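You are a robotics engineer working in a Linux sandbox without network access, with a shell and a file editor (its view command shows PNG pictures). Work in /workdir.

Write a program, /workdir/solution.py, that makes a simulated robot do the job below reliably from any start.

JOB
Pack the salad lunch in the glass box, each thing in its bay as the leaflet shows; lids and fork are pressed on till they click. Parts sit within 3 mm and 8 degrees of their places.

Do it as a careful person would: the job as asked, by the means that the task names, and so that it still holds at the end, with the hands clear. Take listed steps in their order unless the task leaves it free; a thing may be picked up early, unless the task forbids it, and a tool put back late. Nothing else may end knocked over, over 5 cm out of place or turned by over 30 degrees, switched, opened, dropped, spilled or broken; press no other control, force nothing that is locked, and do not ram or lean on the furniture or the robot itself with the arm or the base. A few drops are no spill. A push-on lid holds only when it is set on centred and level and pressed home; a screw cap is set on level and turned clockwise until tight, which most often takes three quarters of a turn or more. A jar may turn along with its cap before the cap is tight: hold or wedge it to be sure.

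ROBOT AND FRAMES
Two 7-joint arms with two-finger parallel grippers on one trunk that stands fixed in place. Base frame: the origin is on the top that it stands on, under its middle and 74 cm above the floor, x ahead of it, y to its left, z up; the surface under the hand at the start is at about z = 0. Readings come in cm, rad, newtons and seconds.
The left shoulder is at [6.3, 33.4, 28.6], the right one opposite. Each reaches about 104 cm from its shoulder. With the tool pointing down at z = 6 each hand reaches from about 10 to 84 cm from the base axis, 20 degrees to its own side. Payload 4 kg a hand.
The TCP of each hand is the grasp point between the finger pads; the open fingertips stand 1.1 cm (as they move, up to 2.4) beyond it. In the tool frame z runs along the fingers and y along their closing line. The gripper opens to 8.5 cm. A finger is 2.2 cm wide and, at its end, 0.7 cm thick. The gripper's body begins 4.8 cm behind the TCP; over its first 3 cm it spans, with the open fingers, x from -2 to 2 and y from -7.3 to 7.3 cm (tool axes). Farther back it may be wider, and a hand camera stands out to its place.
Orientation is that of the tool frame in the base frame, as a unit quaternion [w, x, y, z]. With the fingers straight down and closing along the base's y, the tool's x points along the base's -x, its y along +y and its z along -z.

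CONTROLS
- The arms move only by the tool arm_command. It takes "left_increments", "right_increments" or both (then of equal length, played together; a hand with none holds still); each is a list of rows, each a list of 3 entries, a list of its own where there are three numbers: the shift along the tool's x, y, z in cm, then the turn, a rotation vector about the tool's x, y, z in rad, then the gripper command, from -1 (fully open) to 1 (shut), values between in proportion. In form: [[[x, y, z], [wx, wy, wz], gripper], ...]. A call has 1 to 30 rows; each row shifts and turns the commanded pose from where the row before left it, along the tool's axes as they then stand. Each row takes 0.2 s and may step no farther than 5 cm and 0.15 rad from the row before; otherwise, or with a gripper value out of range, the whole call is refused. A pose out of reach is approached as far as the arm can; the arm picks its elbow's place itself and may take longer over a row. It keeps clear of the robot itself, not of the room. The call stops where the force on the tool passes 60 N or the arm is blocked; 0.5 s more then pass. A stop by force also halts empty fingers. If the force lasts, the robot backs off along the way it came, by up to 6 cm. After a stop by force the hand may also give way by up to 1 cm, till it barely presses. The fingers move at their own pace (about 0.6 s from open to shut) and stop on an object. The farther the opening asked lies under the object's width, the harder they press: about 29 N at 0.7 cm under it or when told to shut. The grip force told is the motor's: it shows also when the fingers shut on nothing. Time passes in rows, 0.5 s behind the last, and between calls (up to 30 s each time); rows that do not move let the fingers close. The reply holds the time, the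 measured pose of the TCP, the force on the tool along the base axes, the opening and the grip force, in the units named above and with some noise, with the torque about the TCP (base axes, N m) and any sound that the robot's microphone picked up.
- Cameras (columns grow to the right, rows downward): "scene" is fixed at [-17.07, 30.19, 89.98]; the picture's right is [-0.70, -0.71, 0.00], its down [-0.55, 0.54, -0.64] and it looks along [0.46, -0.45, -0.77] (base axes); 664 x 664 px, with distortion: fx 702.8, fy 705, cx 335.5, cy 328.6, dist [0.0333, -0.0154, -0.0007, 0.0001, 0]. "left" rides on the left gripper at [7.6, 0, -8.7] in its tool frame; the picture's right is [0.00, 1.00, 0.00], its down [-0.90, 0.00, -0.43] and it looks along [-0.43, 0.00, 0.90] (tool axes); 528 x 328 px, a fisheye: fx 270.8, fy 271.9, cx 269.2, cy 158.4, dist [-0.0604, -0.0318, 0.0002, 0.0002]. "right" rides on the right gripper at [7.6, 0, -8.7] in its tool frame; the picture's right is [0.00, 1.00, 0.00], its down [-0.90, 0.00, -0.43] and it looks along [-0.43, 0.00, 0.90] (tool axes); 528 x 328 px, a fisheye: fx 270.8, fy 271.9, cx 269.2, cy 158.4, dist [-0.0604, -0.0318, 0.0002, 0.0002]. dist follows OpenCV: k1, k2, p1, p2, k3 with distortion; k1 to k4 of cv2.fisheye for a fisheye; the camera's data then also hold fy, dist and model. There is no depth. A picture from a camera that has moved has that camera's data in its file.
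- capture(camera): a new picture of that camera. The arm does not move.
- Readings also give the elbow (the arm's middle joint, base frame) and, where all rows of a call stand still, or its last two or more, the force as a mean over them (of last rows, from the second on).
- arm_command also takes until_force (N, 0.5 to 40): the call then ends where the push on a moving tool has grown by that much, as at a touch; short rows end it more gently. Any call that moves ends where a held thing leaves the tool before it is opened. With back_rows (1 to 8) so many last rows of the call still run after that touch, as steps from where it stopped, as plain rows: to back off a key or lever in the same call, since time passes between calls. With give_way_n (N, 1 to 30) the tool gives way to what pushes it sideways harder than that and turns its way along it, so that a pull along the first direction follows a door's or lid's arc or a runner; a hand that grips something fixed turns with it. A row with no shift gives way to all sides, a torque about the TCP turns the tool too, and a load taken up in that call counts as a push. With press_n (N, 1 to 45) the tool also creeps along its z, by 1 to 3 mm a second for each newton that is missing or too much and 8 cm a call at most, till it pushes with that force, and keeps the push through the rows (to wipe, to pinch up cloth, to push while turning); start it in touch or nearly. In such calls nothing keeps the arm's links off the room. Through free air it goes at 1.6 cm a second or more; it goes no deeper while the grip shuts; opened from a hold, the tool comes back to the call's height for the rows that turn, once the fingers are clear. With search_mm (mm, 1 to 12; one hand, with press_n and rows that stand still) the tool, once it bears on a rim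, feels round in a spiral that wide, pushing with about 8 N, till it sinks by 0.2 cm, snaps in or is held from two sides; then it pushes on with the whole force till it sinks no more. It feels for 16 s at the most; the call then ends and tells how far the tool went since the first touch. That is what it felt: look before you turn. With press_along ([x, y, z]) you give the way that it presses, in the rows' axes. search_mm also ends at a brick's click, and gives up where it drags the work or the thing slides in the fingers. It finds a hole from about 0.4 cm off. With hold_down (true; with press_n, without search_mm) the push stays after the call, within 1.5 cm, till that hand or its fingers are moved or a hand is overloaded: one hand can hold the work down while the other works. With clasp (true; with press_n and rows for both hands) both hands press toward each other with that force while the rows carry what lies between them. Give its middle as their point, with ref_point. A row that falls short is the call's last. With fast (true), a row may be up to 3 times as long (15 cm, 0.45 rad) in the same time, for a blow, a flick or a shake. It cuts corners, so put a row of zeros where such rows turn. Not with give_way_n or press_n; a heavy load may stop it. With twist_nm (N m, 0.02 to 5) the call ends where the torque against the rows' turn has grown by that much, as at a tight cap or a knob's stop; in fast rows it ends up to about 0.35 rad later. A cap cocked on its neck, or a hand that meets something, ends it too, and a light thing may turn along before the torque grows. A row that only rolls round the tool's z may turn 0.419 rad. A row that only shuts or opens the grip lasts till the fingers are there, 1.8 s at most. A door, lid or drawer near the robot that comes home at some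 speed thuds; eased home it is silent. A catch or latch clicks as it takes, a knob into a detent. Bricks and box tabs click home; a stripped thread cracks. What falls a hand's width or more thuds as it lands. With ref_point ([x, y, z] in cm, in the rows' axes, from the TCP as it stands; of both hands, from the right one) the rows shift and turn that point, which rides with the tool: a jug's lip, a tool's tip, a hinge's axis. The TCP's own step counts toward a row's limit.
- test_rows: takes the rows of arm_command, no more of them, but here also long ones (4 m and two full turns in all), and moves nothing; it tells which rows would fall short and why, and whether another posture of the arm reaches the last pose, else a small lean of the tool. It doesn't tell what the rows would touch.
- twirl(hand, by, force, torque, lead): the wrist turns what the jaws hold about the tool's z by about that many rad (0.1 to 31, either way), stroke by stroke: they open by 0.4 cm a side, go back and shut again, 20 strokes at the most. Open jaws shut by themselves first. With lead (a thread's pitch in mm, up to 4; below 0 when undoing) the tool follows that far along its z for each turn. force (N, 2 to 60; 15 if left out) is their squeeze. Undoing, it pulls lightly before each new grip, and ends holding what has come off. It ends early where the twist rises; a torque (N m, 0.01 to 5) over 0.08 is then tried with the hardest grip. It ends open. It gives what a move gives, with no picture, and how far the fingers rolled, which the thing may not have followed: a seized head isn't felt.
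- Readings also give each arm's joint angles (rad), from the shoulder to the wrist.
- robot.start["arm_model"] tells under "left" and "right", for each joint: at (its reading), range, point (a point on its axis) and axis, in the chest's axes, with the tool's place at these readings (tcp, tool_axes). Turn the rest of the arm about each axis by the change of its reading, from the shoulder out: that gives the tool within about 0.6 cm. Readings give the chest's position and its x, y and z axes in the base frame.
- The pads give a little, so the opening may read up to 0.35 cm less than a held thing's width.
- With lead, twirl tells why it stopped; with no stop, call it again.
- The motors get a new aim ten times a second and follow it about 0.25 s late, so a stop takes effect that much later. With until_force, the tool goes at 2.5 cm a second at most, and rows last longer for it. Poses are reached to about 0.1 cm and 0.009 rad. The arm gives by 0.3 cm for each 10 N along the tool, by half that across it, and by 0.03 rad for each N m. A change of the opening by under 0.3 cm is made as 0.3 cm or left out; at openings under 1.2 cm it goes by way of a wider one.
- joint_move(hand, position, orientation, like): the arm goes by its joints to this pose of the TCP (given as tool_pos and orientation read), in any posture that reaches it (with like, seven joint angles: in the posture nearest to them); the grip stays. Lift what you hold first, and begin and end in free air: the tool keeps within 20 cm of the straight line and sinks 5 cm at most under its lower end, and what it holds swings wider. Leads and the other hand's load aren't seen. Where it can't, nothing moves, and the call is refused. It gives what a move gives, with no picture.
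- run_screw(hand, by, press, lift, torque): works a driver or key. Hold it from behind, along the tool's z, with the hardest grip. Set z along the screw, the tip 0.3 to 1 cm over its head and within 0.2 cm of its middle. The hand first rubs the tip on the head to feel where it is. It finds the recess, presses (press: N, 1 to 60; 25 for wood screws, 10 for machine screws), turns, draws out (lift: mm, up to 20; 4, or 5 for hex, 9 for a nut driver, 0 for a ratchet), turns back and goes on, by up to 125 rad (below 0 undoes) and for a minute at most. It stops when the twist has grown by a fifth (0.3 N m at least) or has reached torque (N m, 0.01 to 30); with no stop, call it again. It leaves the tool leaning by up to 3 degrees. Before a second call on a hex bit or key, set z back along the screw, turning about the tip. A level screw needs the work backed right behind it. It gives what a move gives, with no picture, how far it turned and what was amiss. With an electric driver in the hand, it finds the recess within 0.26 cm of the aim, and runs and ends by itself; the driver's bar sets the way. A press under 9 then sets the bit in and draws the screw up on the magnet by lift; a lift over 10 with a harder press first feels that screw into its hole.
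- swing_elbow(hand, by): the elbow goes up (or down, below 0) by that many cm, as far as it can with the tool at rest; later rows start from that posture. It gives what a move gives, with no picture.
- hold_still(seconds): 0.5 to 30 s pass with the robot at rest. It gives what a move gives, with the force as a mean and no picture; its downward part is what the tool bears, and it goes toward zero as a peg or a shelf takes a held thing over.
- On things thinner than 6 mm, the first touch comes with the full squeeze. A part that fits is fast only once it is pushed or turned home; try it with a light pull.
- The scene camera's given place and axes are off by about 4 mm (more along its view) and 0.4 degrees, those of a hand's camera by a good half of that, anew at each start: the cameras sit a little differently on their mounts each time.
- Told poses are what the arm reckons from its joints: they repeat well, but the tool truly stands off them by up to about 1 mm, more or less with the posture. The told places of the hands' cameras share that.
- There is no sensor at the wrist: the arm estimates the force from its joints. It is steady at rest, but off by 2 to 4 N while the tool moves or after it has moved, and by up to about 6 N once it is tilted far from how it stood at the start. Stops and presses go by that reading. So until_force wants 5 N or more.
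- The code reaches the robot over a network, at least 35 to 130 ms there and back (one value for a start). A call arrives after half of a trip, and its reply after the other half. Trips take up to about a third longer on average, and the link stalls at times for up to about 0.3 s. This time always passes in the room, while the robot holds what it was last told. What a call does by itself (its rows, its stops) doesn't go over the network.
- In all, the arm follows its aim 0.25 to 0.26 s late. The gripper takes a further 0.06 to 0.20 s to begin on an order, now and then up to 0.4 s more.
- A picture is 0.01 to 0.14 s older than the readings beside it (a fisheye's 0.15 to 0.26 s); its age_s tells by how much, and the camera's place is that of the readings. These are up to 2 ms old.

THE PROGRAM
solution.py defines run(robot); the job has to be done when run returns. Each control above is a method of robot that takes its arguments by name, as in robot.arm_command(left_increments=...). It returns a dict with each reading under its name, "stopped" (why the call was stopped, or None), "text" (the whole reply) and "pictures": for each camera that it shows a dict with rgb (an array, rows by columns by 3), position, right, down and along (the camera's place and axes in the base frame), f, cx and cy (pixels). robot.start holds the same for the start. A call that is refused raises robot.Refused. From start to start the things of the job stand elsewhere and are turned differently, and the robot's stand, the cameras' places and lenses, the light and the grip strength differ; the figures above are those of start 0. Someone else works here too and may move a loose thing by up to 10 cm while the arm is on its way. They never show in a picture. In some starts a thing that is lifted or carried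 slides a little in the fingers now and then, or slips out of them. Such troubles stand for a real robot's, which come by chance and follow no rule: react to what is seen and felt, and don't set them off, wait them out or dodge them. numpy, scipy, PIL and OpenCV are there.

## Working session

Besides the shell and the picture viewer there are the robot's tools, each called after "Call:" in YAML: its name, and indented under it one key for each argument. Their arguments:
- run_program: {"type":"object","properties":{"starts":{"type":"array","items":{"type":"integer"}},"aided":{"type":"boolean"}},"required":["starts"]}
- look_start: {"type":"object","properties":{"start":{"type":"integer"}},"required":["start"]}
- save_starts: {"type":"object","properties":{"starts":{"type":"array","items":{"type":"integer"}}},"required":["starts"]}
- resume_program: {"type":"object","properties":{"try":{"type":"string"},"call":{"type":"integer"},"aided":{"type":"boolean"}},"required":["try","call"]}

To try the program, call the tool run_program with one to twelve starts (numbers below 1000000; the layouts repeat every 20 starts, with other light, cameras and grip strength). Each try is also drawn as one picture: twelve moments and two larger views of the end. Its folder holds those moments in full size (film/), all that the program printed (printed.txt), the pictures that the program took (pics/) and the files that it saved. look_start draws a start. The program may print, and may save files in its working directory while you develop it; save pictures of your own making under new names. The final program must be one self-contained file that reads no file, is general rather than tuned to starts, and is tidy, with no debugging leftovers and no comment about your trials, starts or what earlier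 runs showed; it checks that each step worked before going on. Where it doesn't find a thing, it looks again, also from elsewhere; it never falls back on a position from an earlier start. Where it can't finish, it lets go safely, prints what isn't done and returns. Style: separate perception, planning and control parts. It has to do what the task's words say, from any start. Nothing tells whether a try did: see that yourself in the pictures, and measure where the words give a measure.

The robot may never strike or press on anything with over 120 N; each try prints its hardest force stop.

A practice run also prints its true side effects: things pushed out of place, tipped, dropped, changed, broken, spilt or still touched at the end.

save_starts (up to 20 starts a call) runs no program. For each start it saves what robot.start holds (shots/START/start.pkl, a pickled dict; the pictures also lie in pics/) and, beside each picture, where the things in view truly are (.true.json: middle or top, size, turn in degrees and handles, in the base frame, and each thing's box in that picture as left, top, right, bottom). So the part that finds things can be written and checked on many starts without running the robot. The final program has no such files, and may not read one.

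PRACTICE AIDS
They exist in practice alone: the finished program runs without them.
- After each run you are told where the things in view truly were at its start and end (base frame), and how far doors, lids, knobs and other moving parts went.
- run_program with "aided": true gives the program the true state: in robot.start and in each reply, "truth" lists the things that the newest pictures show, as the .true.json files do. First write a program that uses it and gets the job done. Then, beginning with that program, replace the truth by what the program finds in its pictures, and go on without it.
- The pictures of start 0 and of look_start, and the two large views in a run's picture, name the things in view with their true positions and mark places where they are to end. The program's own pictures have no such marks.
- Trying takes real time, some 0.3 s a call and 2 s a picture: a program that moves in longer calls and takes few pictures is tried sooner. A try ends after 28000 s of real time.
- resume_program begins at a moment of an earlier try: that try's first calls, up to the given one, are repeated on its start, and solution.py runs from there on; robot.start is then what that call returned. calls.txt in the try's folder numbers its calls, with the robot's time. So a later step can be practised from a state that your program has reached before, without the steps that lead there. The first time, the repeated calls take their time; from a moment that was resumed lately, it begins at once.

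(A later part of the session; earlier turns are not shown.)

```bash
cd /workdir/dev; cat parts/10_geometry.py parts/14_things.py
```

```text
"""Pack the salad lunch: dividers, food, pots, pot lids, box lid and fork, as the leaflet shows.

Lengths are in cm, angles in rad, forces in N. A pose is a 4 x 4 matrix. The frame of a thing has
its origin under its middle, x along its length and z up.
"""
import functools
import itertools
import math
from collections import namedtuple

import cv2
import numpy as np
from scipy.sparse.csgraph import dijkstra
from scipy.spatial.distance import cdist
from scipy.spatial.transform import Rotation

# =============================================================================================
# Geometry
# =============================================================================================

UP = np.array([0.0, 0.0, 1.0])
DEG = math.pi / 180


def unit(v):
    return v / (np.linalg.norm(v, axis=-1, keepdims=True) + 1e-12)


def rotation(vector):
    return cv2.Rodrigues(np.asarray(vector, float))[0]


def rotation_vector(matrix):
    return Rotation.from_matrix(matrix).as_rotvec()


def about_x(angle):
    c, s = math.cos(angle), math.sin(angle)
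    return np.array([[1, 0, 0], [0, c, -s], [0, s, c]])


def about_y(angle):
    c, s = math.cos(angle), math.sin(angle)
    return np.array([[c, 0, s], [0, 1, 0], [-s, 0, c]])


def about_z(angle):
    c, s = math.cos(angle), math.sin(angle)
    return np.array([[c, -s, 0], [s, c, 0], [0, 0, 1]])


def frame(place=(0, 0, 0), axes=None):
    pose = np.eye(4)
    pose[:3, 3] = place
    if axes is not None:
        pose[:3, :3] = axes
    return pose


def level(x, y, z, yaw=0.0):
    return frame((x, y, z), about_z(yaw))


def inverse(pose):
    return frame(-pose[:3, :3].T @ pose[:3, 3], pose[:3, :3].T)


def transform(pose, points):
    return np.asarray(points, float) @ pose[:3, :3].T + pose[:3, 3]


def shifted(pose, shift):
    return frame(pose[:3, 3] + shift, pose[:3, :3])


def nudged(pose, step):
    """The pose moved by a shift and a rotation vector, both in its own axes."""
    return pose @ frame(step[:3], rotation(step[3:]))


def difference(start, end):
    """The step that nudges start to end."""
    relative = inverse(start) @ end
    return np.r_[relative[:3, 3], rotation_vector(relative[:3, :3])]


def yaw_of(pose):
    return math.atan2(pose[1, 0], pose[0, 0])


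def tilt_of(pose):
    return math.acos(np.clip(pose[2, 2], -1, 1))


def ramp(value, low, high):
    return np.clip((value - low) / (high - low), 0, 1)


def wrapped(angle, period=2 * math.pi):
    return (angle + period / 2) % period - period / 2


def tool_axes(yaw, lean=0.0):
    """Fingers down; the camera looks toward yaw, and lean tips the fingers that way too."""
    return about_z(yaw) @ about_y(math.pi - lean)


def rounded_outline(length, width, radius, z, centre=0.0, steps=6):
    """The corners of a rounded rectangle, anticlockwise."""
    points = []
    for quarter, (sx, sy) in enumerate(((1, 1), (-1, 1), (-1, -1), (1, -1))):
        for angle in (quarter + np.linspace(0, 1, steps if radius else 1)) * math.pi / 2:
            points.append((centre + sx * (length / 2 - radius) + radius * math.cos(angle),
                           sy * (width / 2 - radius) + radius * math.sin(angle), z))
    return np.array(points)


def oval_outline(length, width, z, centre=0.0, steps=48):
    """Points round an ellipse, anticlockwise."""
    angles = np.arange(steps) * 2 * math.pi / steps
    return np.c_[centre + length / 2 * np.cos(angles), width / 2 * np.sin(angles), np.full(steps, z)]


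class Solid:
    """A block with rounded upright edges, given by its middle and its size."""

    def __init__(self, pose, size, radius=0.0):
        self.pose, self.size, self.radius = pose, np.asarray(size, float), radius

    def placed(self, pose):
        return Solid(pose @ self.pose, self.size, self.radius)

    def distance(self, points):
        beyond = abs((points - self.pose[:3, 3]) @ self.pose[:3, :3]) - self.size / 2
        x, y, z = beyond[..., 0] + self.radius, beyond[..., 1] + self.radius, beyond[..., 2]
        side = (np.hypot(np.maximum(x, 0), np.maximum(y, 0)) + np.minimum(np.maximum(x, y), 0)
                - self.radius)
        return np.hypot(np.maximum(side, 0), np.maximum(z, 0)) + np.minimum(np.maximum(side, z), 0)

    def hides(self, eye, points, behind=False):
        """Which points it covers as seen from the eye; with behind, also those that it backs."""
        start, ray = (eye - self.pose[:3, 3]) @ self.pose[:3, :3], (points - eye) @ self.pose[:3, :3]
        ray = np.where(abs(ray) < 1e-9, 1e-9, ray)
        middle, half = -start / ray, (self.size / 2 + 0.15) / abs(ray)
        enters, leaves = (middle - half).max(-1), (middle + half).min(-1)
        return (enters < leaves) & (leaves > 0) & (behind | (enters < 0.985))

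    def corners(self):
        rings = [rounded_outline(*self.size[:2], self.radius, side * self.size[2] / 2, steps=3)
                 for side in (-1, 1)]
        points = np.vstack(rings + [(ring + np.roll(ring, 1, 0)) / 2 for ring in rings])
        return transform(self.pose, points)


def block(length, width, bottom, top, radius=0.0, x=0.0, y=0.0):
    return Solid(frame((x, y, (bottom + top) / 2)), (length, width, top - bottom), radius)


def nearby(solids, point, radius):
    return [solid for solid in solids if solid.distance(point) < radius]


def gap(points, radii, solids):
    """The least distance between balls and solids."""
    if not len(solids):
        return math.inf
    return min(float((solid.distance(points) - radii).min()) for solid in solids)



# =============================================================================================
# The things of the job
# =============================================================================================

BOX_FLOOR, BOARD_TOP = 0.7, 1.2

# A patch is a convex part that shows in one material. A flat one faces up (1) or down (-1).
Patch = namedtuple("Patch", "material corners facing", defaults=[0])


ON_FACE, ON_END = [about_x(90 * DEG), about_x(-90 * DEG)], [about_y(90 * DEG), about_y(-90 * DEG)]
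UPRIGHT, UPSIDE_DOWN = [np.eye(3)], [about_x(math.pi)]


def has_fallen(pose):
    return pose[2, 2] < 0.5


class Kind:
    """The looks and the bulk of a kind of thing.

    Its outline repeats after a turn by period (0 if it is round); turns are those at which it is
    easily mistaken for itself; falls are the other ways in which it can come to lie, and then it
    may show other patches.
    """

    def __init__(self, name, size, patches, solids, period=math.pi, turns=(0,), falls=(), body=(),
                 fallen_patches=None):
        self.name, self.size, self.patches, self.solids = name, np.array(size, float), patches, solids
        self.fallen_patches = fallen_patches or patches
        self.period, self.turns, self.falls = period, np.array(turns) * DEG, falls
        self.material = patches[0].material
        self.middle = np.array([0, 0, size[2] / 2])
        self.hull = np.vstack([patch.corners for patch in (*patches, *self.fallen_patches)] + list(body))

    def patches_at(self, pose):
        return self.fallen_patches if has_fallen(pose) else self.patches

    def turned(self, pose, axes):
        """The pose turned about the thing's middle, in its own axes."""
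        return pose @ frame(self.middle, axes) @ frame(-self.middle)

    def resting(self, x, y, support, axes):
        """The pose in which it lies on a support with its middle over x, y."""
        pose = frame(np.array([x, y, 0]) - axes @ self.middle, axes)
        lowest = transform(pose, self.hull)[:, 2].min() if axes[2, 2] < 0.999 else pose[2, 3]
        return shifted(pose, UP * (support - lowest))


def slab(length, width, radius, bottom, top, centre=0.0):
    return np.vstack([rounded_outline(length, width, radius, z, centre) for z in (bottom, top)])


def drum(bottom_width, bottom, top_width, top):
    return np.vstack([oval_outline(bottom_width, bottom_width, bottom),
                      oval_outline(top_width, top_width, top)])


def make_leaflet():
    """The sheet on its stand, known by the green lids that are printed in its lower row."""
    sheet = frame((0, 0, 13.3), about_x(60 * DEG))
    slanted = np.array([(-2.3, 2.3, 0), (3.6, 0.8, 0), (2.3, -2.3, 0), (-3.6, -0.8, 0)])
    prints = [slanted + (-8.1, -7.7, 0), slanted + (8.0, -7.1, 0),
              rounded_outline(7.2, 4.9, 0, 0) + (16.0, -8.35, 0)]
    return Kind("leaflet", (42, 16, 27), [Patch("green", transform(sheet, each)) for each in prints],
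                [Solid(sheet @ frame((0, 0.4, 0)), (42.4, 30.4, 0.4)), block(42, 12, 0, 13, y=6)],
                period=2 * math.pi)


def make_box():
    """The glass hardly shows; the box is known by the two green strips under its floor."""
    strips = [Patch("green", rounded_outline(2.4, 10.4, 0, 0.15, side * 7.6), 1) for side in (-1, 1)]
    walls = [block(20, 0.4, 0, 6.3, y=side * 6.5) for side in (-1, 1)]
    walls += [block(0.4, 13.4, 0, 6.3, x=side * 9.8) for side in (-1, 1)]
    return Kind("glass box", (20, 13.4, 6.3), strips, walls + [block(20, 13.4, 0, BOX_FLOOR)])


def make_board(length, width):
    return Kind("board", (length, width, BOARD_TOP), [Patch("board", slab(length, width, 1.2, 0.6, BOARD_TOP))],
                [block(length, width, 0, BOARD_TOP, 1.2)])


def make_divider(name, length, ribs=()):
    """Standing, a divider has its lower edge hidden."""
    return Kind(name, (length, 0.3, 4.8), [Patch("green", slab(length, 0.3, 0, 0.3, 4.83))],
                [block(length, 0.3, 0, 4.8), *ribs], falls=ON_FACE[:1], body=[rib.corners() for rib in ribs],
                fallen_patches=[Patch("green", slab(length, 0.3, 0, 0, 4.8))])


def make_egg():
    """Half an egg with its cut face up; the yolk lies a little toward -x."""
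    patches = [Patch("yolk", oval_outline(2.44, 2.44, 2.3, -0.2), 1),
               Patch("pale", oval_outline(5.56, 4.34, 2.27), 1)]
    bowl = [oval_outline(5.5 * scale, 4.3 * scale, z) for z, scale in ((0, 0.4), (0.5, 0.7), (1.3, 0.92))]
    return Kind("egg", (5.5, 4.3, 2.2), patches, [block(5.5, 4.3, 0, 2.2, 2.1)],
                turns=range(0, 360, 45), body=bowl)


def make_pot(name, material):
    """Standing, a pot shows its glass under the filling's top; lying, it shows the whole filling."""
    standing = [Patch(material, oval_outline(4.0, 4.0, 3.23), 1), Patch("glass", drum(3.96, 0.02, 3.98, 3.24))]
    lying = [Patch(material, oval_outline(4.0, 4.0, 3.1), 1), Patch("glass", drum(3.7, 0.1, 4.02, 3.1))]
    return Kind(name, (4.3, 4.3, 3.4), standing, [block(4.3, 4.3, 0, 3.4, 2.15)], period=0,
                falls=[about_y(86 * DEG)], body=[drum(3.82, 0, 4.3, 3.4)], fallen_patches=lying)


LEAFLET, BOX, BOARDS = make_leaflet(), make_box(), [make_board(30, 25), make_board(28, 23)]
LONG_DIVIDER = make_divider("long divider", 12.3, [block(1.0, 1.1, 1.3, 4.8)])
SHORT_DIVIDER = make_divider("short divider", 9.2)
LETTUCE = Kind("lettuce", (5.5, 5.0, 3.8), [Patch("leaf", slab(5.44, 4.8, 1.2, 0.15, 3.86))],
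               [block(5.5, 5.0, 0, 3.8, 1.2)], turns=(0, 45, 90, 135))
EGG, DRESSING, BACON = make_egg(), make_pot("dressing pot", "pale"), make_pot("bacon pot", "red")
POT_LID = Kind("pot lid", (5, 5, 1.1), [Patch("green", drum(4.88, 0.03, 4.94, 1.1))],
               [block(5, 5, 0, 1.1, 2.5)], period=0)
BOX_LID = Kind("box lid", (20.4, 13.8, 2.7), [Patch("green", slab(20.36, 13.76, 1.28, 0.75, 0.96))],
               [block(20.4, 13.8, 0, 1.0, 1.2), block(9, 2.4, 1.0, 2.0)]
               + [block(1.2, 2.4, 2.0, 2.7, x=side * 3.9) for side in (-1, 1)],
               body=[slab(19, 12.4, 1, 0, 0.7)])
FORK = Kind("fork", (16, 2.2, 0.9),
            [Patch("red", np.vstack([slab(12.05, 1.4, 0, 0.4, 0.7, -1.92), slab(12.05, 1.1, 0, 0, 0.9, -1.92)])),
             Patch("red", slab(3.4, 2.17, 0, 0.2, 0.42, 6.15))],
            [block(12.5, 1.4, 0, 0.9, x=-1.75), block(3.5, 2.2, 0, 0.5, x=6.25)], turns=(0, 180))
FIXTURES, DIVIDERS = (LEAFLET, BOX, *BOARDS), (LONG_DIVIDER, SHORT_DIVIDER)
SOFT, POTS, CLICKING = (LETTUCE, EGG), (DRESSING, BACON), (POT_LID, BOX_LID, FORK)
DIVIDER_RAIL = block(7, 1.6, 0, 1.0)

# A place lies in the frame of the thing that holds it. The box's x is to the right in the leaflet.
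Place = namedtuple("Place", "kind holder pose")
LEAFLET_STEPS = [
    Place(LONG_DIVIDER, BOX, level(0, 0, BOX_FLOOR, math.pi / 2)),
    Place(SHORT_DIVIDER, BOX, level(-4.87, 0, BOX_FLOOR)),
    Place(SHORT_DIVIDER, BOX, level(4.87, 0, BOX_FLOOR)),
    Place(LETTUCE, BOX, level(-4.83, 3.18, BOX_FLOOR)),
    Place(EGG, BOX, level(-4.83, -3.18, BOX_FLOOR)),
    Place(DRESSING, BOX, level(4.83, 3.18, BOX_FLOOR)),
    Place(BACON, BOX, level(4.83, -3.18, BOX_FLOOR)),
    Place(POT_LID, DRESSING, level(0, 0, 2.6)),
    Place(POT_LID, BACON, level(0, 0, 2.6)),
    Place(BOX_LID, BOX, level(0, 0, 5.75)),
    Place(FORK, BOX_LID, level(0.05, 0, 2.0)),
]
HEIGHTS_IN_BOX = {**{place.kind: (BOX_FLOOR,) for place in LEAFLET_STEPS},
                  POT_LID: (BOX_FLOOR, 3.35), BOX_LID: (5.8,), FORK: (7.8, 6.7)}
```

```bash
cd /workdir/dev; cat parts/70_job.py
```

```text
# =============================================================================================
# The job
# =============================================================================================

SURVEYS = [((44, 22), (29, 22), (14, 22)), ((40, 40), (24, 42), (36, 2), (18, 6))]
PLACE_TOLERANCE, TURN_TOLERANCE = 0.22, 5.5 * DEG
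NUDGES = [(0, 0), (0.18, 0), (-0.18, 0), (0, 0.18), (0, -0.18)]
ATTEMPTS = 12


class Job:
    def __init__(self, robot):
        self.hands = {side: Hand(robot, side) for side in SIDES}
        self.world, self.active, self.unsure = World(), self.hands["left"], False

    # ---- moving -----------------------------------------------------------------------------

    def other(self, hand):
        return self.hands[OTHER_SIDE[hand.side]]

    def obstacles(self, hand):
        """What the hand has to keep clear of on its ways through the air."""
        other = self.other(hand)
        tall = [solid for solid in self.world.solids(hand.thing, other.thing) if solid.corners()[:, 2].max() > 7]
        unseen = LEAFLET_ZONE if self.world.one(LEAFLET).pose is None else []
        return CLUTTER + MAST + list(COLUMNS.values()) + tall + unseen + other.bulk()

    def travel(self, hand, stop):
        stops = route(hand.side, hand.joints, stop, hand.points(), self.obstacles(hand))
        if stops is None:
            raise Trouble("there is no clear way for the arm")
        for each in stops:
            hand.jump(each)

    def park(self, hand):
        stop = parking_stop(hand.side)
        if math.dist(hand.pose[:3, 3], stop.tool[:3, 3]) > 1:
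            self.travel(hand, stop)

    def take_turn(self, side):
        """The hand of this side, once the other one is out of the way."""
        self.park(self.hands[OTHER_SIDE[side]])
        self.active = self.hands[side]
        return self.active

    def rise(self, hand):
        """Straight up, till the hand and its load are above all that stands on the table."""
        missing = CARRYING_HEIGHT - transform(hand.pose, hand.points())[:, 2].min()
        if missing > 0.5:
            hand.slide(shifted(hand.aim, UP * missing))

    # ---- looking ----------------------------------------------------------------------------

    def survey(self, spots, height=50):
        """Views from high above, by both hands."""
        views = []
        for side in sorted(SIDES, key=lambda side: self.hands[side] is not self.active):
            hand = self.take_turn(side)
            hand.set_opening(FULLY_OPEN)
            for x, y in spots:
                self.travel(hand, survey_stop(side, x, y * OUTWARD[side], height))
                views.append(hand.look())
        return views

    def look_round(self, hand, target, count, distance, slants, used=None):
        """Views of a point from several sides, other than those used so far."""
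        used = [] if used is None else used
        for extra in (0, 4, 9):
            stops = viewpoints(hand.side, target, distance + extra, slants, hand.points(), self.obstacles(hand))
            if len(stops) > count:
                break
        else:
            raise Trouble("the hand cannot look at that place")
        views = []
        for _ in range(count):
            used.append(next_azimuth(stops, used, hand.joints))
            self.travel(hand, stops.pop(used[-1]))
            views.append(hand.look())
        return views

    def find(self, things, views):
        """Search the views, and then new ones from elsewhere, till these things are all found."""
        for spots in (None, SURVEYS[1], SURVEYS[0]):
            views = views + self.survey(spots, 42) if spots else views
            things = [thing for thing in things if not (views and self.world.search(thing, views))]
            if not things:
                break
        return things

    def get_ready(self):
        """Find everything, and learn from the box how the cameras sit on the hands."""
        world = self.world
        self.take_turn(min(SIDES, key=lambda side: self.hands[side].pose[1, 3] * OUTWARD[side]))
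        views = self.survey(SURVEYS[0])
        for hand in self.hands.values():
            hand.camera.balance([view for view in views if view.camera is hand.camera])
        if world.box in self.find([world.one(LEAFLET), world.one(BOX_LID), world.box], views):
            raise Trouble("the box is not to be found")
        if world.box.pose[1, 0] > 0:
            world.box.pose = world.box.pose @ level(0, 0, 0, math.pi)
        for side in sorted(SIDES, key=lambda side: self.hands[side] is not self.active):
            views += self.calibrate(self.take_turn(side))
        self.find([thing for thing in world.things if thing is not world.box], views)
        world.rails = [DIVIDER_RAIL.placed(thing.pose) for thing in world.known() if thing.kind in DIVIDERS]

    def calibrate(self, hand):
        box = self.world.box
        for _ in range(3):
            views = self.look_round(hand, box.middle - UP * 1.5, 5, 27, (24, 34, 14))
            found = calibrate(hand.camera, box.pose, views, self.world.covers(box))
            if found.score > 0.6:
                self.world.put(box, found.pose)
                return views
            hand.camera.offset[:] = 0
            self.find([box], views[-2:])
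        raise Trouble("the box cannot be measured")

    def locate(self, hand, thing):
        """Measure a thing closely, and make sure that its neighbours are still where they were."""
        world, used = self.world, []
        hand.set_opening(FULLY_OPEN)
        distance = 20 + 0.3 * thing.kind.size[0]
        slants = (14, 24, 34) if world.box.outside(*thing.middle[:2]) < 0 else (24, 34, 14)
        views = self.look_round(hand, thing.middle, 2, distance, slants, used)
        agreed = world.measure(thing, views)
        if agreed and tilt_of(thing.pose) > 8 * DEG or not agreed and world.measure(thing, views[-1:]):
            views = views[-1 - agreed:] + self.look_round(hand, thing.middle, 2, distance + 2, (34, 24, 14), used)
            agreed = world.measure(thing, views)
        if not agreed:
            self.find_anew(thing, views[-1:])
            raise Trouble(f"the {thing.kind.name} is not where it was")
        self.check_neighbours(thing, views)

    def find_anew(self, thing, views):
        """Search for a thing that is not where it seemed to be, and do not be misled there twice."""
        seemed, thing.handled = thing.middle, False
        if self.find([thing], views):
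            thing.pose = None
        elif math.dist(seemed, thing.middle) < 1:
            thing.mistakes.append(seemed)

    def check_neighbours(self, thing, views):
        world = self.world
        loose = [other for other in world.known(thing) if not other.packed and other.kind is not LEAFLET
                 and math.dist(other.middle, thing.middle) < 25]
        gone = [other for other in loose if not world.follow(other, views)]
        self.find(gone, views)

    # ---- handling ---------------------------------------------------------------------------

    def pick(self, hand, thing, move):
        """Take the thing, after a last look from just above it."""
        site, kind = move.pick, thing.kind
        hand.set_opening(site.opening)
        self.travel(hand, site.high)
        if not hand.feel(site.near, 1.0):
            raise Trouble("the fingers met something above the thing")
        spread = STILL * (2, 2, 1, 1, 1, 1.5)
        seen = fit(kind, thing.pose, [hand.look()], self.world.covers(thing), spread, (9, 6, 4, 3, 2))
        if seen.count > WELL_SEEN and seen.score < POOR_FIT:
            raise Trouble(f"the {kind.name} has moved")
        if seen.score > GOOD_FIT:
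            thing.pose = seen.pose
        tool = thing.pose @ move.grasp.tool
        hand.slide(shifted(tool, site.near[:3, 3] - site.tool[:3, 3]))
        if not hand.feel(tool, 0.3):
            raise Trouble(f"the fingers met something beside the {kind.name}")
        if not hand.close_on(thing, move.grasp):
            hand.set_opening(site.opening)
            raise Trouble(f"the fingers missed the {kind.name}")
        hand.slide(site.near, 0.6)
        hand.slide(site.high.tool, 1.2)

    def hand_over(self, giver, meeting):
        """Pass the held thing to the other hand in the air. Returns that hand."""
        taker, thing, grasp = self.other(giver), giver.thing, meeting.grasp
        self.travel(giver, meeting.giver)
        thing.pose = giver.pose @ giver.held
        taker.set_opening(grasp.width + TAKING_SPARE)
        self.travel(taker, meeting.taker)
        leaver, width = taker, grasp.width
        try:
            if not (taker.feel(thing.pose @ grasp.tool, 0.7) and taker.close_on(thing, grasp)):
                raise Trouble(f"the {thing.kind.name} did not pass from hand to hand")
            giver.thing, leaver, width, self.active = None, giver, giver.width, taker
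        finally:
            leaver.set_opening(width + TAKING_SPARE)
            leaver.slide(leaver.aim @ frame(-STAND_OFF * UP), 1.0)
        return self.take_turn(taker.side)

    def check_hold(self, hand):
        """Make sure that the hand still holds its thing. Returns whether the box is where it was."""
        thing, view = hand.thing, hand.look()
        if not hand.holds():
            raise Trouble(f"the {thing.kind.name} has slipped out")
        thing.pose = hand.pose @ hand.held
        return self.world.follow(self.world.one(BOX_LID) if thing.kind is FORK else self.world.box, [view])

    def set_down(self, hand, move, goals, place):
        """Bring the held thing to a goal. With a place, the goals follow what holds that place."""
        thing, site, goal = hand.thing, move.drop, move.goal
        for _ in range(3):
            self.travel(hand, site.high)
            hand.slide(site.near, 1.0)
            before = self.goal_of(place, thing) if place else np.eye(4)
            if self.check_hold(hand):
                goal = (self.goal_of(place, thing) if place else np.eye(4)) @ inverse(before) @ goal
                if self.lower(hand, goal, site, place is not None):
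                    return
                self.rise(hand)
            else:
                self.rise(hand)
                self.relocate_box(hand)
            grasp = Grasp(inverse(hand.held), hand.width)
            goals = alike_poses(thing.kind, self.goal_of(place, thing)) if place else goals
            site, goal = Planner(self.world, thing).best_drop(hand.side, grasp, goals)
            if site is None:
                break
        raise Trouble(f"the {thing.kind.name} does not go into its place")

    def lower(self, hand, goal, site, final):
        """Lower the held thing onto its goal, press it home if it clicks there, and let go.

        A thing that has slid down in the fingers meets its support early; soft ones slide back.
        """
        thing = hand.thing
        tool, clicks = goal @ inverse(hand.held), hand.clicks
        pressing = final and thing.kind in CLICKING and not thing.clicked
        hand.slide(shifted(tool, UP * (site.near[2, 3] - site.tool[2, 3])))
        if final and thing.kind is SHORT_DIVIDER:
            inward = 0.2 * unit((self.world.box.middle - goal[:3, 3]) * (1, 1, 0))
            hand.slide(shifted(tool, UP * 7.0 + inward))
            if not (hand.feel(shifted(tool, UP * 5.3 + inward), 0.2) and hand.feel(shifted(tool, UP * 5.0), 0.1)):
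                return False
        early = 0.55 if pressing else 1.6
        for nudge in NUDGES if final and thing.kind not in SOFT else NUDGES[:1]:
            aim = shifted(tool, goal[:3, :2] @ nudge)
            if any(nudge):
                hand.slide(shifted(aim, UP * (hand.pose[2, 3] - tool[2, 3] + 0.5)))
            if hand.feel(shifted(aim, UP * early), 0.3, 0.05):
                break
        else:
            return False
        hand.feel(shifted(aim, UP * (0.03 if thing.kind in SOFT else -0.6)), 0.1, 0.75)
        if final and hand.pose[2, 3] < aim[2, 3] - 0.4:
            return False
        if pressing and hand.clicks == clicks:
            hand.press_down((10, 15, 19, 23, 27), 0.25)
        thing.pose, thing.handled = goal, True
        self.let_go(hand, site.opening)
        thing.clicked |= pressing and hand.clicks > clicks
        return True

    def let_go(self, hand, opening):
        hand.thing = None
        hand.set_opening(opening)
        hand.slide(shifted(hand.aim, UP * 4), 0.8)
        self.rise(hand)

    def relocate_box(self, hand):
        box = self.world.box
        for _ in range(2):
            views = self.look_round(hand, box.middle, 2, 30, (14, 24))
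            hand.thing.pose = hand.pose @ hand.held
            if self.world.measure(box, views):
                return
            self.world.search(box, views)
        raise Trouble("the box is not where it was")

    def press_home(self, thing):
        """Press with the shut fingertips on the middle of a lid or of the fork."""
        planner = Planner(self.world, thing)
        sites = {side: site for side in SIDES if (site := planner.pressing_site(side))}
        if not sites:
            raise Trouble(f"the fingers cannot reach the top of the {thing.kind.name}")
        side = min(sites, key=lambda side: sites[side].cost + 0.3 * (side != self.active.side))
        hand, site = self.take_turn(side), sites[side]
        hand.set_opening(0)
        self.travel(hand, site.high)
        clicks = hand.clicks
        if not (hand.feel(site.near, 1.0) and hand.feel(shifted(site.tool, -UP * 0.7), 0.1, 1.2)):
            raise Trouble(f"the fingers met something above the {thing.kind.name}")
        hand.press_down((15, 22, 29, 36), 0.5)
        hand.slide(shifted(hand.aim, UP * 3), 0.8)
        self.rise(hand)
        thing.clicked = hand.clicks > clicks

    def carry(self, thing, move, goals, place, failures):
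        """Make a move. It is the last one for the thing if it ends at one of the goals."""
        hand, thing.origin = self.take_turn(move.side), thing.pose
        failures.append(move.pick.tool)
        self.pick(hand, thing, move)
        failures.pop()
        if move.meeting:
            hand = self.hand_over(hand, move.meeting)
        final = any(move.goal is goal for goal in goals)
        self.set_down(hand, move, goals if final else [move.goal], place if final else None)

    def put_aside(self, hand):
        """Leave the held thing where it came from, or at a free spot, or else right below."""
        thing, grasp = hand.thing, Grasp(inverse(hand.held), hand.width)
        planner = Planner(self.world, thing)
        for goals in ([thing.origin], planner.resting_poses(np.eye(3)), planner.resting_poses(thing.origin[:3, :3])):
            site, goal = planner.best_drop(hand.side, grasp, goals)
            if site and route(hand.side, hand.joints, site.high, hand.points(), self.obstacles(hand)):
                self.travel(hand, site.high)
                hand.slide(site.near, 1.0)
                if self.lower(hand, goal, site, False):
                    return
                break
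        hand.feel(shifted(hand.aim, -UP * transform(hand.pose, hand.points())[:, 2].min()), 0.4)
        thing.pose = hand.pose @ hand.held
        self.let_go(hand, hand.width + 1.2)

    def recover(self):
        """After trouble: come up clear of the things, and empty the hand or look for what it lost."""
        hand, thing = self.active, self.active.thing
        if thing and not hand.holds():
            x, y, _ = transform(hand.pose @ hand.held, thing.kind.middle)
            hand.thing, thing.pose, thing.handled, thing.mistakes = None, None, False, []
            thing.dropped, self.unsure = True, self.unsure or self.world.box.outside(x, y) < 8
            self.rise(hand)
            hand.set_opening(FULLY_OPEN)
            self.find([thing], self.look_round(self.take_turn(hand.side), np.array([x, y, 2]), 3, 32, (14, 24, 34)))
        self.rise(hand)
        if hand.thing:
            self.put_aside(self.take_turn(hand.side))

    # ---- the steps --------------------------------------------------------------------------

    def goal_of(self, place, thing=None):
        """Where a place is now. A pot lid that has clicked on takes its pot to the pot's own place."""
        if thing and thing.clicked and place.holder in POTS:
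            return self.goal_of(next(step for step in LEAFLET_STEPS if step.kind is place.holder)) @ place.pose
        return self.world.one(place.holder).pose @ place.pose

    def sits(self, thing, place):
        """Whether the thing was last seen at its place."""
        kind, goal = thing.kind, self.goal_of(place, thing)
        off = transform(inverse(goal), thing.middle) - kind.middle
        turns = [np.linalg.norm(difference(pose, thing.pose)[3:]) for pose in alike_poses(kind, goal)]
        turn = min(turns) if kind.period else tilt_of(thing.pose)
        slack = 3 if thing.clicked and kind is not POT_LID else 1
        return (np.linalg.norm(off[:2]) < slack * PLACE_TOLERANCE and abs(off[2]) < slack * 0.35
                and turn < slack * TURN_TOLERANCE)

    def choose(self, place):
        """Of the things of its kind that are still loose, the one to put at a place."""
        things = [thing for thing in self.world.things if thing.kind is place.kind and not thing.packed]
        return min(things, key=lambda thing: math.dist(thing.middle, self.world.box.middle)
                   if thing.pose is not None else math.inf)

    def advance(self, thing, place, failures):
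        """Look at the thing and do the next thing that it needs. Returns True if it needs nothing."""
        if thing.pose is None and self.find([thing], []):
            raise Trouble(f"the {thing.kind.name} is not to be found")

        def plan(penalty):
            costs = {side: 0 if self.hands[side] is self.active else penalty for side in SIDES}
            goals = alike_poses(thing.kind, self.goal_of(place, thing))
            return Planner(self.world, thing, failures).next_move(goals, costs), goals

        near_place = math.dist(thing.pose[:3, 3], self.goal_of(place)[:3, 3]) < 1
        rough = None if near_place else plan(0.1)[0]
        side = rough.side if rough else self.active.side
        if reach_to(side, thing.middle) > HANDY:
            side = min(SIDES, key=lambda side: reach_to(side, thing.middle))
        self.locate(self.take_turn(side), thing)
        if self.sits(thing, place):
            if thing.kind not in CLICKING or thing.clicked:
                return True
            self.press_home(thing)
            return False
        move, goals = plan(0.7)
        if move:
            self.carry(thing, move, goals, place, failures)
        elif not self.make_room(thing, goals):
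            raise Trouble(f"the {thing.kind.name} cannot be gripped where it is")
        return False

    def make_room(self, thing, goals):
        """Move a loose neighbour to a free spot if it keeps the fingers from the thing."""
        world, costs = self.world, dict.fromkeys(SIDES, 0)
        for other in sorted(world.known(thing), key=lambda other: other.outside(*thing.middle[:2])):
            if other.packed or other.kind in FIXTURES + DIVIDERS or other.outside(*thing.middle[:2]) > 11:
                continue
            if Planner(world, thing, without=other).next_move(goals, costs):
                self.locate(self.take_turn(min(SIDES, key=lambda side: reach_to(side, other.middle))), other)
                planner = Planner(world, other)
                if move := planner.best_move(other.pose, planner.resting_poses(np.eye(3)), costs):
                    self.carry(other, move, [], None, [])
                    return True
        return False

    def pack(self, thing, place):
        failures, last_trouble = [], f"the {thing.kind.name} does not stay at its place"
        thing.packed = False
        for _ in range(ATTEMPTS):
            try:
                self.recover()
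                if self.advance(thing, place, failures):
                    thing.packed = True
                    if thing.kind is BOX_LID and thing.pose[:3, 0] @ self.world.box.pose[:3, 0] < 0:
                        thing.pose = thing.pose @ level(0, 0, 0, math.pi)
                    return
            except Trouble as trouble:
                last_trouble = trouble
                print(f"Trying again, since {trouble}.")
        raise Trouble(str(last_trouble))

    def inspect(self, done):
        """Something has fallen near the open box: see again to the food and the pots in it."""
        self.unsure = False
        lidded = [place.holder for _, place in done]
        for thing, place in done:
            if thing.kind not in DIVIDERS + tuple(lidded) and BOX_LID not in (each.kind for each, _ in done):
                self.pack(thing, place)

    def run(self):
        done = []
        try:
            self.get_ready()
            for place in LEAFLET_STEPS:
                thing = self.choose(place)
                self.pack(thing, place)
                if self.unsure:
                    self.inspect(done + [(thing, place)])
                done.append((thing, place))
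            print("The lunch is packed.")
        except Trouble as trouble:
            missing = ", ".join(place.kind.name for place in LEAFLET_STEPS[len(done):])
            print(f"Giving up, since {trouble}. Not packed: {missing}.")
        self.withdraw()

    def withdraw(self):
        """Let go of all, and take the hands clear."""
        for hand in (self.active, self.other(self.active)):
            try:
                self.rise(hand)
                if hand.thing and hand.holds():
                    self.put_aside(hand)
                self.park(hand)
            except Trouble as trouble:
                print(f"The {hand.side} hand stays where it is, since {trouble}.")


def run(robot):
    Job(robot).run()
```

```bash
cd /workdir/dev; cat parts/43_grasps.py parts/60_hand.py
```

```text
# =============================================================================================
# Planning: where to grip a thing and where to set it down
# =============================================================================================

CARRYING_HEIGHT = 11.0
ACROSS, ALONG, ANY_WAY = (0, 180), (-90, 90), range(0, 360, 15)

# For a thing in one of the stances, the pads meet it at a height over its middle and at a spot on
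# its x axis, and the fingertips pass that point by a depth. The hand turns about the upright, leans
# about its closing line, and rolls out of square where it has to.
Grip = namedtuple("Grip", "cost width turns height depths leans spots stances rolls",
                  defaults=[(0,), UPRIGHT, (0,)])
POT_GRIPS = [Grip(0, 4.28, ANY_WAY, 0.7, (1.1, 0.9, 0.6), (0, 10, 20, 30, 44, 56, 70, 86)),
             Grip(0.3, 4.2, ANY_WAY, 0.0, (0.9, 0.3), (0, 20), stances=UPSIDE_DOWN)]
EDGE_GRIP = Grip(0.3, 4.8, ACROSS, 0.0, (0.45, 0.15), (0, 15, 30), (0, -1.4, 1.4, -2.8, 2.8, -4.0, 4.0),
                 ON_FACE, (0, 12, 24, 36))
GRIPS = {
    LONG_DIVIDER: [Grip(0, 1.1, ACROSS, 1.6, (1.7, 1.0), (0, 10, 20)),
                   Grip(0.3, 0.3, ACROSS, 1.6, (1.7, 1.0), (0, 10, 20), (-2.0, 2.0, -4.0, 4.0, -5.2, 5.2, -5.9, 5.9),
                        UPRIGHT + UPSIDE_DOWN),
                   EDGE_GRIP._replace(spots=EDGE_GRIP.spots + (-5.5, 5.5))],
    SHORT_DIVIDER: [Grip(0, 0.3, ACROSS, 1.6, (1.7, 1.0), (0, 10, 20), (0, -1.4, 1.4, -2.8, 2.8, -4.2, 4.2)), EDGE_GRIP],
    LETTUCE: [Grip(0, 5.45, ALONG, 1.2, (1.5, 1.1, 0.8, 0.5), (0, 10, 20, 30)),
              Grip(0.3, 4.95, ACROSS, 1.1, (1.6, 1.0), (0, 15, 30)),
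              Grip(0.3, 5.45, ALONG, 1.2, (1.5, 0.8), (0, 20, 45), stances=ON_FACE + UPSIDE_DOWN),
              Grip(0.3, 4.95, ACROSS, 1.2, (1.5, 0.8), (0, 20, 45), stances=ON_END + UPSIDE_DOWN),
              Grip(0.6, 3.8, ACROSS, 1.2, (1.5, 0.8), (0, 20), stances=ON_FACE),
              Grip(0.6, 3.8, ALONG, 1.2, (1.5, 0.8), (0, 20), stances=ON_END)],
    EGG: [Grip(0, 5.49, ALONG, 0.9, (0.7, 0.5, 0.35), (0, 10, 20, 30)),
          Grip(0.3, 4.3, ACROSS, 0.9, (1.1, 0.8, 0.5), (0, 15, 30)),
          Grip(0.3, 4.3, ACROSS, -0.9, (0.5, 0.2), (0, 15), stances=UPSIDE_DOWN),
          Grip(0.6, 5.49, ALONG, -0.9, (0.5, 0.2), (0, 15), stances=UPSIDE_DOWN)],
    DRESSING: POT_GRIPS,
    BACON: POT_GRIPS,
    POT_LID: [Grip(0, 4.93, ANY_WAY, 0.35, (0.7, 0.5, 0.3, 0.15), (0, 8, 16, 24, 32)),
              Grip(0.3, 4.93, ANY_WAY, 0.35, (0.7, 0.4), (0, 16), stances=UPSIDE_DOWN)],
    BOX_LID: [Grip(0, 2.4, ACROSS, 0.45, (0.62, 0.45, 0.3), (0, 8, 16))],
    FORK: [Grip(0, 1.4, ACROSS, 0.25, (0.53, 0.38, 0.22), (0, 8, 16, 24), (-0.8,)),
           Grip(0.3, 1.4, ACROSS, 0.25, (0.53, 0.38, 0.22), (0, 8, 16, 24), (-2.0, 1.5, -4.5))],
}

# A grasp is the tool's pose in the thing's frame. A site is where the hand takes or leaves a thing:
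# it comes from high above to a pose near by, and from there straight to the tool pose. In a move
# with a meeting, the other hand takes the thing over in the air and sets it down.
Grasp = namedtuple("Grasp", "tool width cost square", defaults=[0.0, True])
Site = namedtuple("Site", "tool near high opening cost")
Meeting = namedtuple("Meeting", "giver taker grasp")
Move = namedtuple("Move", "side grasp pick drop goal meeting", defaults=[None])
STAND_OFF, TAKING_SPARE = 7.0, 2.0


def both_ways(angles):
    return sorted({sign * angle * DEG for angle in angles for sign in (-1, 1)})


@functools.lru_cache(maxsize=None)
def grasps(kind):
    found = []
    for grip in GRIPS[kind]:
        for stance, turn, lean, roll, depth, spot in itertools.product(
                grip.stances, grip.turns, both_ways(grip.leans), both_ways(grip.rolls), grip.depths, grip.spots):
            axes = stance.T @ about_z(turn * DEG) @ about_x(roll) @ tool_axes(0, lean)
            width, slant = grip.width * math.cos(roll), abs(math.sin(roll))
            point = kind.middle + (spot, 0, 0) + grip.height * stance[2]
            tcp = point + (depth + slant * grip.width / 2 - tip_reach(width)) * axes[:, 2]
            cost = grip.cost + abs(lean) / (35 * DEG) + grip.depths[0] - depth + 0.4 * abs(spot) + 3 * slant
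            found.append(Grasp(frame(tcp, axes), width, cost, roll == 0))
    return sorted(found, key=lambda grasp: grasp.cost)


def alike_poses(kind, pose):
    """The poses in which a thing is the same as in this one."""
    turns = ANY_WAY if not kind.period else (0,) if kind in (LETTUCE, EGG, FORK) else (0, 180)
    return [pose @ level(0, 0, 0, turn * DEG) for turn in turns]


@functools.lru_cache(maxsize=None)
def swept_hand(width):
    """Balls (x, y, z, radius) that cover a hand as it comes up to a thing and shuts on it."""
    fingers = np.vstack([finger_points(width)[::2], finger_points(width + TAKING_SPARE)[::2]])
    balls = np.vstack([np.c_[fingers, np.zeros(len(fingers))], HAND_BALLS])
    return np.vstack([balls, balls[::3] - (0, 0, 3, 0)])


def hands_apart(first, second):
    """Whether two hands can hold a thing at the same time."""
    a, b = swept_hand(first.width), swept_hand(second.width)
    distances = cdist(transform(first.tool, a[:, :3]), transform(second.tool, b[:, :3]))
    return (distances - a[:, 3:] * 1.2 - b[:, 3] * 1.2).min() > 0.5


class Planner:
    """Plans how to move one thing among the others, with the idle arm parked."""

    def __init__(self, world, thing, failures=(), without=None):
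        self.world, self.thing, self.kind, self.failures = world, thing, thing.kind, failures
        self.solids = world.solids(thing, without) + MAST + list(COLUMNS.values())
        self.floors, self.sites = world.floors(), {}
        tall = [solid for solid in self.solids if solid.corners()[:, 2].max() > CARRYING_HEIGHT]
        self.tall = {side: tall + arm_solids(other, parking_stop(other).posture.joints)[:4]
                     for side, other in OTHER_SIDE.items()}

    def site(self, side, pose, grasp, taking):
        """The site for a hand that takes or leaves the thing at a pose, or None if there is none."""
        tool = pose @ grasp.tool
        key = (side, taking, grasp.width, tuple(np.rint(tool[:3].ravel() * 500)))
        if key not in self.sites:
            self.sites[key] = self.fit_hand(side, pose, tool, grasp.width, taking)
        return self.sites[key]

    def fit_hand(self, side, pose, tool, width, taking):
        way = unit(UP - tool[2, 1] * tool[:3, 1])
        if way[2] < 0.7 or tool[2, 2] > -0.45:
            return None
        corners = transform(pose, self.kind.hull)
        solids = nearby(self.solids, tool[:3, 3], 24)
        if taking:
            rise = corners[:, 2].max() + 1.2 - transform(tool, finger_points(width))[:, 2].min()
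        else:
            close = nearby(solids, transform(pose, self.kind.middle), 5.0)
            tops = [solid.corners()[:, 2].max() for solid in close]
            rise = min(max(tops, default=0), CARRYING_HEIGHT - 2) + 1.0 - corners[:, 2].min()
        near = shifted(tool, way * max(rise, 1.5) / way[2])
        high = shifted(near, UP * max(CARRYING_HEIGHT - corners[:, 2].min() - max(rise, 1.5), 1.0))
        arm = self.fit_arm(side, tool, high)
        if arm is None:
            return None
        own = [solid.placed(pose) for solid in self.kind.solids]
        if min(hand_gap(each, solids + own + self.floors) for each in (tool, near)) < 0.15:
            return None
        if gap(transform(tool, finger_points(width)), 0.0, self.floors) < (-0.05 if has_fallen(pose) else 0.08):
            return None
        fingers = self.fit_fingers(tool, way, width, taking, nearby(solids, tool[:3, 3], 10), own)
        if fingers is None:
            return None
        failed = sum(abs(difference(tool, other)).max() < 0.3 for other in self.failures)
        return Site(tool, near, Stop(high, arm[0]), fingers[0], arm[1] + fingers[1] + failed)

    def fit_arm(self, side, tool, high):
        """A posture over the site from which the arm can go straight down, and its cost."""
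        for swivel in SWIVELS:
            low, raised = solve_posture(side, tool, swivel), solve_posture(side, high, swivel)
            if not (low and raised) or abs(low.joints - raised.joints).max() > 1.0:
                continue
            tall = self.tall[side]
            if min(arm_gap(side, low, tall), arm_gap(side, raised, tall), hand_gap(high, tall)) > SWING_MARGIN:
                return raised, max(low.strain, raised.strain) + 0.03 * max(reach_to(side, tool[:3, 3]) - HANDY, 0)
        return None

    def fit_fingers(self, tool, way, width, taking, solids, own):
        """The opening with which the fingers best pass the thing and its neighbours, and its cost."""
        best, spares = None, (2.0, 1.4, 0.9, 0.6) if taking else (0.7, 0.5)
        shut = transform(tool, finger_points(width))
        for spare in spares:
            opening = max(width + spare, 1.5)
            points = transform(tool, finger_points(opening))
            if min(gap(points, 0.0, self.floors), gap(points, 0.0, own)) < 0.06:
                continue
            swept = np.vstack([shut] + [points + way * rise for rise in (0, 1.5, 4)])
            room = gap(swept, 0.0, solids)
            cost = 2 * max(0.7 - room, 0) + (0.6 if taking else 1.0) * (spares[0] - spare)
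            if room > 0.03 and (best is None or cost < best[1]):
                best = opening, cost
        return best

    def best_drop(self, side, grasp, goals):
        """The cheapest site at which the hand can leave the thing at one of the goals, and that goal."""
        drops = [(self.site(side, goal, grasp, False), goal) for goal in goals]
        return min((each for each in drops if each[0]), key=lambda each: each[0].cost, default=(None, None))

    def best_move(self, pose, goals, side_costs):
        best, least = None, math.inf
        for grasp in grasps(self.kind):
            for side, side_cost in side_costs.items():
                cost = grasp.cost + side_cost
                pick = self.site(side, pose, grasp, True) if cost < least else None
                if pick and cost + pick.cost < least:
                    drop, goal = self.best_drop(side, grasp, goals)
                    if drop and cost + pick.cost + drop.cost < least:
                        best, least = Move(side, grasp, pick, drop, goal), cost + pick.cost + drop.cost
        return best

    def meeting(self, side, first, second):
        """Stops at which the hand of this side holds the thing out, and the other is about to take it."""
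        other, (a, b) = OTHER_SIDE[side], (first.tool[:3, 2], second.tool[:3, 2])
        apart = unit(a - b)
        together = unit(a + b) if np.linalg.norm(a + b) > 0.1 else unit(np.cross(first.tool[:3, 1], apart))
        own = np.c_[together, apart, np.cross(together, apart)]
        solids, best, least = CLUTTER + nearby(self.solids, np.array([34, 0, 30]), 45), None, math.inf
        for x, y, z, angle in itertools.product((30, 36, 24), (0, -10, 10), (19, 25, 31), range(0, 360, 30)):
            toward, across = about_y(angle * DEG) @ -UP, np.array([0, -OUTWARD[side], 0])
            pose = frame((x, y, z), np.c_[toward, across, np.cross(toward, across)] @ own.T) @ frame(-self.kind.middle)
            cost = 0.05 * z + 0.02 * abs(y)
            tools = pose @ first.tool, pose @ second.tool, pose @ second.tool @ frame(-STAND_OFF * UP)
            ways = [postures(*each) for each in zip((side, other, other), tools)] if cost < least else [[]]
            if not all(ways) or abs(ways[1][0].joints - ways[2][0].joints).max() > 0.8:
                continue
            giver, taker, waiting = (each[0] for each in ways)
            cost += giver.strain + taker.strain + waiting.strain
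            if cost < least and min(clearances(arm, posture.joints, finger_points(4), solids).min() for arm, posture
                                    in ((side, giver), (other, taker), (other, waiting))) > SWING_MARGIN + 0.5:
                best, least = Meeting(Stop(tools[0], giver), Stop(tools[2], waiting), second), cost
        return best

    def best_handover(self, pose, goals):
        """A move in which one hand picks the thing up and the other one sets it down."""
        pairs, square = [], [grasp for grasp in grasps(self.kind) if grasp.square]
        for side in SIDES:
            picks = ((grasp, site) for grasp in square if (site := self.site(side, pose, grasp, True)))
            drops = ((grasp, *drop) for grasp in square if (drop := self.best_drop(OTHER_SIDE[side], grasp, goals))[0])
            picks = list(itertools.islice(picks, 48))
            for (second, drop, goal), (first, pick) in itertools.product(itertools.islice(drops, 48 * bool(picks)), picks):
                cost = first.cost + pick.cost + 1.5 * second.cost + drop.cost
                pairs.append((cost, second, Move(side, first, pick, drop, goal)))
        fitting = (pair for pair in sorted(pairs, key=lambda pair: pair[0]) if hands_apart(pair[2].grasp, pair[1]))
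        for _, second, move in itertools.islice(fitting, 12):
            if meeting := self.meeting(move.side, move.grasp, second):
                return move._replace(meeting=meeting)
        return None

    def resting_poses(self, axes, count=2):
        """Poses, like these axes but for a turn, at a few level spots near by with room all round."""
        grid = np.stack(np.meshgrid(np.arange(0, 60.0), np.arange(-64, 65.0), 1.5, indexing="ij"), -1)[:, :, 0]
        room = np.min([solid.distance(grid + UP * rise) for solid in self.solids for rise in (-1, 1, 5)], 0)
        edges = [block(*board.kind.size[:2], -9, 19).placed(board.pose) for board in self.world.boards()]
        rim = np.min([abs(edge.distance(grid)) for edge in edges], 0, initial=9)
        merit = np.where((room > 1.5) & (rim > 1.0), np.minimum(room, 7) + np.minimum(rim, 2), -math.inf)
        spots = np.array([(x, y) for x in range(14, 46, 2) for y in range(-46, 48, 2)])
        turns = [about_z(turn * DEG) @ axes for turn in range(0, 360, 30)]
        body = np.array(list(itertools.product(np.linspace(-0.5, 0.5, 9), repeat=3))) * self.kind.size
        footprints = [np.unique(np.rint(body @ turn[:2].T).astype(int), axis=0) + spots[:, None] for turn in turns]
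        merits = np.array([merit[cells[..., 0], cells[..., 1] + 64].min(1) for cells in footprints])
        ranks = np.median(np.maximum(merits, 0), 0) + merits.max(0) - 0.1 * cdist(spots, [self.thing.middle[:2]])[:, 0]
        poses = []
        while count and ranks.max() > -math.inf:
            index, count = ranks.argmax(), count - 1
            (x, y), ranks = spots[index], np.where(cdist(spots, spots[index][None])[:, 0] < 10, -math.inf, ranks)
            poses += [self.kind.resting(x, y, self.world.floor_at(x, y), turn)
                      for turn, each in zip(turns, merits[:, index]) if each > 0]
        return poses

    def next_move(self, goals, side_costs):
        """A move to one of the goals, or else to a free spot at which the thing is easier to grip."""
        pose = self.thing.pose
        move = self.best_move(pose, goals, side_costs)
        if move:
            return move
        as_it_lies = self.resting_poses(pose[:3, :3])
        if self.kind in DIVIDERS:
            return self.best_handover(pose, goals) or self.best_move(pose, as_it_lies, side_costs)
        upright = self.resting_poses(np.eye(3))
        move = self.best_move(pose, upright, side_costs)
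        if move or not has_fallen(pose):
            return move
        promising = [each for each in as_it_lies[::2] if self.best_move(each, upright, side_costs)]
        return (self.best_move(pose, promising, side_costs) or self.best_handover(pose, upright)
                or self.best_move(pose, as_it_lies, side_costs))

    def pressing_site(self, side):
        """A site at which the shut fingers stand on the middle of the thing."""
        top = transform(self.thing.pose, (0, 0, {POT_LID: 1.1, BOX_LID: 2.0, FORK: 0.9}[self.kind]))
        sites = []
        for turn, lean in itertools.product(ANY_WAY, (0, -8, 8, -16, 16)):
            axes = tool_axes(yaw_of(self.thing.pose) + turn * DEG, lean * DEG)
            tool = frame(top + 0.2 * UP - axes @ (1.1 * np.sign(lean), 0, tip_reach(0)), axes)
            high = shifted(tool, UP * (CARRYING_HEIGHT + 1 - top[2]))
            fingers = transform(tool, finger_points(0))
            arm, room = self.fit_arm(side, tool, high), min(gap(fingers, 0.0, self.solids), hand_gap(tool, self.solids))
            if arm and room > 0.3 and gap(fingers, 0.0, self.thing.solids()) > 0.15:
                cost = arm[1] + abs(lean) / 16 - min(room, 1.0) + 0.2 * abs(math.sin(turn * DEG))
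                sites.append(Site(tool, shifted(tool, UP), Stop(high, arm[0]), 0.0, cost))
        return min(sites, key=lambda site: site.cost, default=None)


# =============================================================================================
# Control
# =============================================================================================

TOUCH = 6.0
GENTLE_PINCH, EDGE_PINCH = 0.27, 0.55


class Trouble(Exception):
    """A step did not go as planned; the hand stands still and may try something else."""


class Hand:
    """One arm with its gripper and camera. It keeps track of the pose that it was last told."""

    def __init__(self, robot, side):
        self.robot, self.side, self.clicks = robot, side, 0
        self.read(robot.start)
        self.aim, self.grip = self.pose, -1.0
        self.camera = Camera()
        self.thing = self.held = self.width = None

    def read(self, reply):
        w, x, y, z = reply[f"{self.side}_orientation"]
        self.pose = frame(reply[f"{self.side}_tool_pos"], Rotation.from_quat([x, y, z, w]).as_matrix())
        self.joints = np.array(reply[f"{self.side}_joint angles"])
        self.opening = reply[f"{self.side}_opening"]
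        self.squeeze = reply[f"{self.side}_gripper_force"]
        self.clicks += any(line.startswith("heard") and ("snap" in line or "click" in line)
                           for line in reply["text"].splitlines())
        return reply

    def call(self, control, **arguments):
        try:
            return self.read(control(**arguments))
        except self.robot.Refused as refusal:
            raise Trouble(f"a move was refused: {refusal}") from refusal

    def points(self):
        """Points on the fingers and on what they hold, in the tool frame."""
        load = [] if self.thing is None else [solid.placed(self.held).corners() for solid in self.thing.kind.solids]
        return np.vstack([finger_points(self.opening)[::3], *load])

    def bulk(self):
        """The arm, its fingers and their load, as obstacles for the other arm."""
        load = [] if self.thing is None else [solid.placed(self.pose @ self.held) for solid in self.thing.kind.solids]
        return arm_solids(self.side, self.joints) + [block(3, self.opening + 3, -5, 2.3).placed(self.pose)] + load

    def look(self):
        """A picture from the hand's camera, once the arm has come to rest."""
        self.call(self.robot.hold_still, seconds=0.5)
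        picture = self.robot.capture(camera=self.side)["pictures"][self.side]
        arm = [Cover(solid, None) for solid in arm_solids(self.side, self.joints)[:4]]
        return View(picture, self.camera, self.pose, self.opening, arm)

    def play(self, rows, **options):
        return self.call(self.robot.arm_command, **{f"{self.side}_increments": rows}, **options)

    def still_rows(self, count):
        return [[[0, 0, 0], [0, 0, 0], self.grip]] * count

    def jump(self, stop):
        """Go to a stop by the joints."""
        x, y, z, w = Rotation.from_matrix(stop.tool[:3, :3]).as_quat()
        reply = self.call(self.robot.joint_move, hand=self.side, position=stop.tool[:3, 3].tolist(),
                          orientation=[w, x, y, z], like=stop.posture.joints.tolist())
        self.aim = self.pose if reply["stopped"] else stop.tool
        if reply["stopped"]:
            raise Trouble(f"the arm stopped: {reply['stopped']}")

    def slide(self, target, step=2.0, until_force=None):
        """Go straight to a pose. Returns False if a touch ended the move before."""
        shift, turn = target[:3, 3] - self.aim[:3, 3], difference(self.aim, target)[3:]
        count = max(math.ceil(np.linalg.norm(shift) / step), math.ceil(np.linalg.norm(turn) / 0.12), 1)
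        count = min(count, 30)
        rows = [[(shift @ self.aim[:3, :3] @ rotation(turn * row / count) / count).tolist(),
                 (turn / count).tolist(), self.grip] for row in range(count)]
        reply = self.play(rows, **({"until_force": until_force} if until_force else {}))
        short, astray = "out of reach" in reply["text"], math.dist(self.pose[:3, 3], target[:3, 3]) > 0.5
        self.aim = self.pose if short or astray or reply["stopped"] else target
        if short:
            raise Trouble("the arm fell short of its aim")
        if reply["stopped"] and not (until_force and "as much as was asked" in reply["text"]):
            raise Trouble(f"the arm stopped: {reply['stopped']}")
        return not reply["stopped"]

    def feel(self, target, step, slack=0.25):
        """Go toward a pose till something is in the way. Returns whether it came within the slack.

        An early touch may be no more than the friction in the arm, so it is tried a second time.
        """
        return any(self.slide(target, step, TOUCH) or math.dist(self.pose[:3, 3], target[:3, 3]) < slack
                   for _ in range(2))

    def set_opening(self, width):
        self.grip = float(np.clip(1 - 2 * width / FULLY_OPEN, -1, 1))
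        if self.play(self.still_rows(2))["stopped"]:
            self.aim = self.pose

    def close_on(self, thing, grasp):
        """Shut the fingers on a thing, as hard as it bears. Returns whether they hold it."""
        self.width, edgewise = grasp.width, thing.kind in DIVIDERS and grasp.width > 2
        self.set_opening(self.width - GENTLE_PINCH if thing.kind in SOFT else self.width - EDGE_PINCH if edgewise else 0)
        if thing.kind in SOFT and self.squeeze < 2.5 and self.opening > self.width - 0.4:
            self.set_opening(self.width - GENTLE_PINCH - 0.15)
        if self.holds():
            self.thing, self.held = thing, centred(thing.kind, inverse(self.pose) @ thing.pose, inverse(grasp.tool))
        return self.holds()

    def holds(self):
        return self.squeeze > 1.0 and abs(self.opening - self.width) < min(0.5, 0.6 * self.width)

    def press_down(self, forces, travel):
        """Press harder and harder till something clicks, but sink no farther than the travel."""
        clicks, start = self.clicks, self.pose[2, 3]
        for force in forces:
            self.play(self.still_rows(3), press_n=force, press_along=(-UP @ self.pose[:3, :3]).tolist())
            self.aim = self.pose
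            if self.clicks > clicks or start - self.pose[2, 3] > travel:
                break
        return self.clicks > clicks
```

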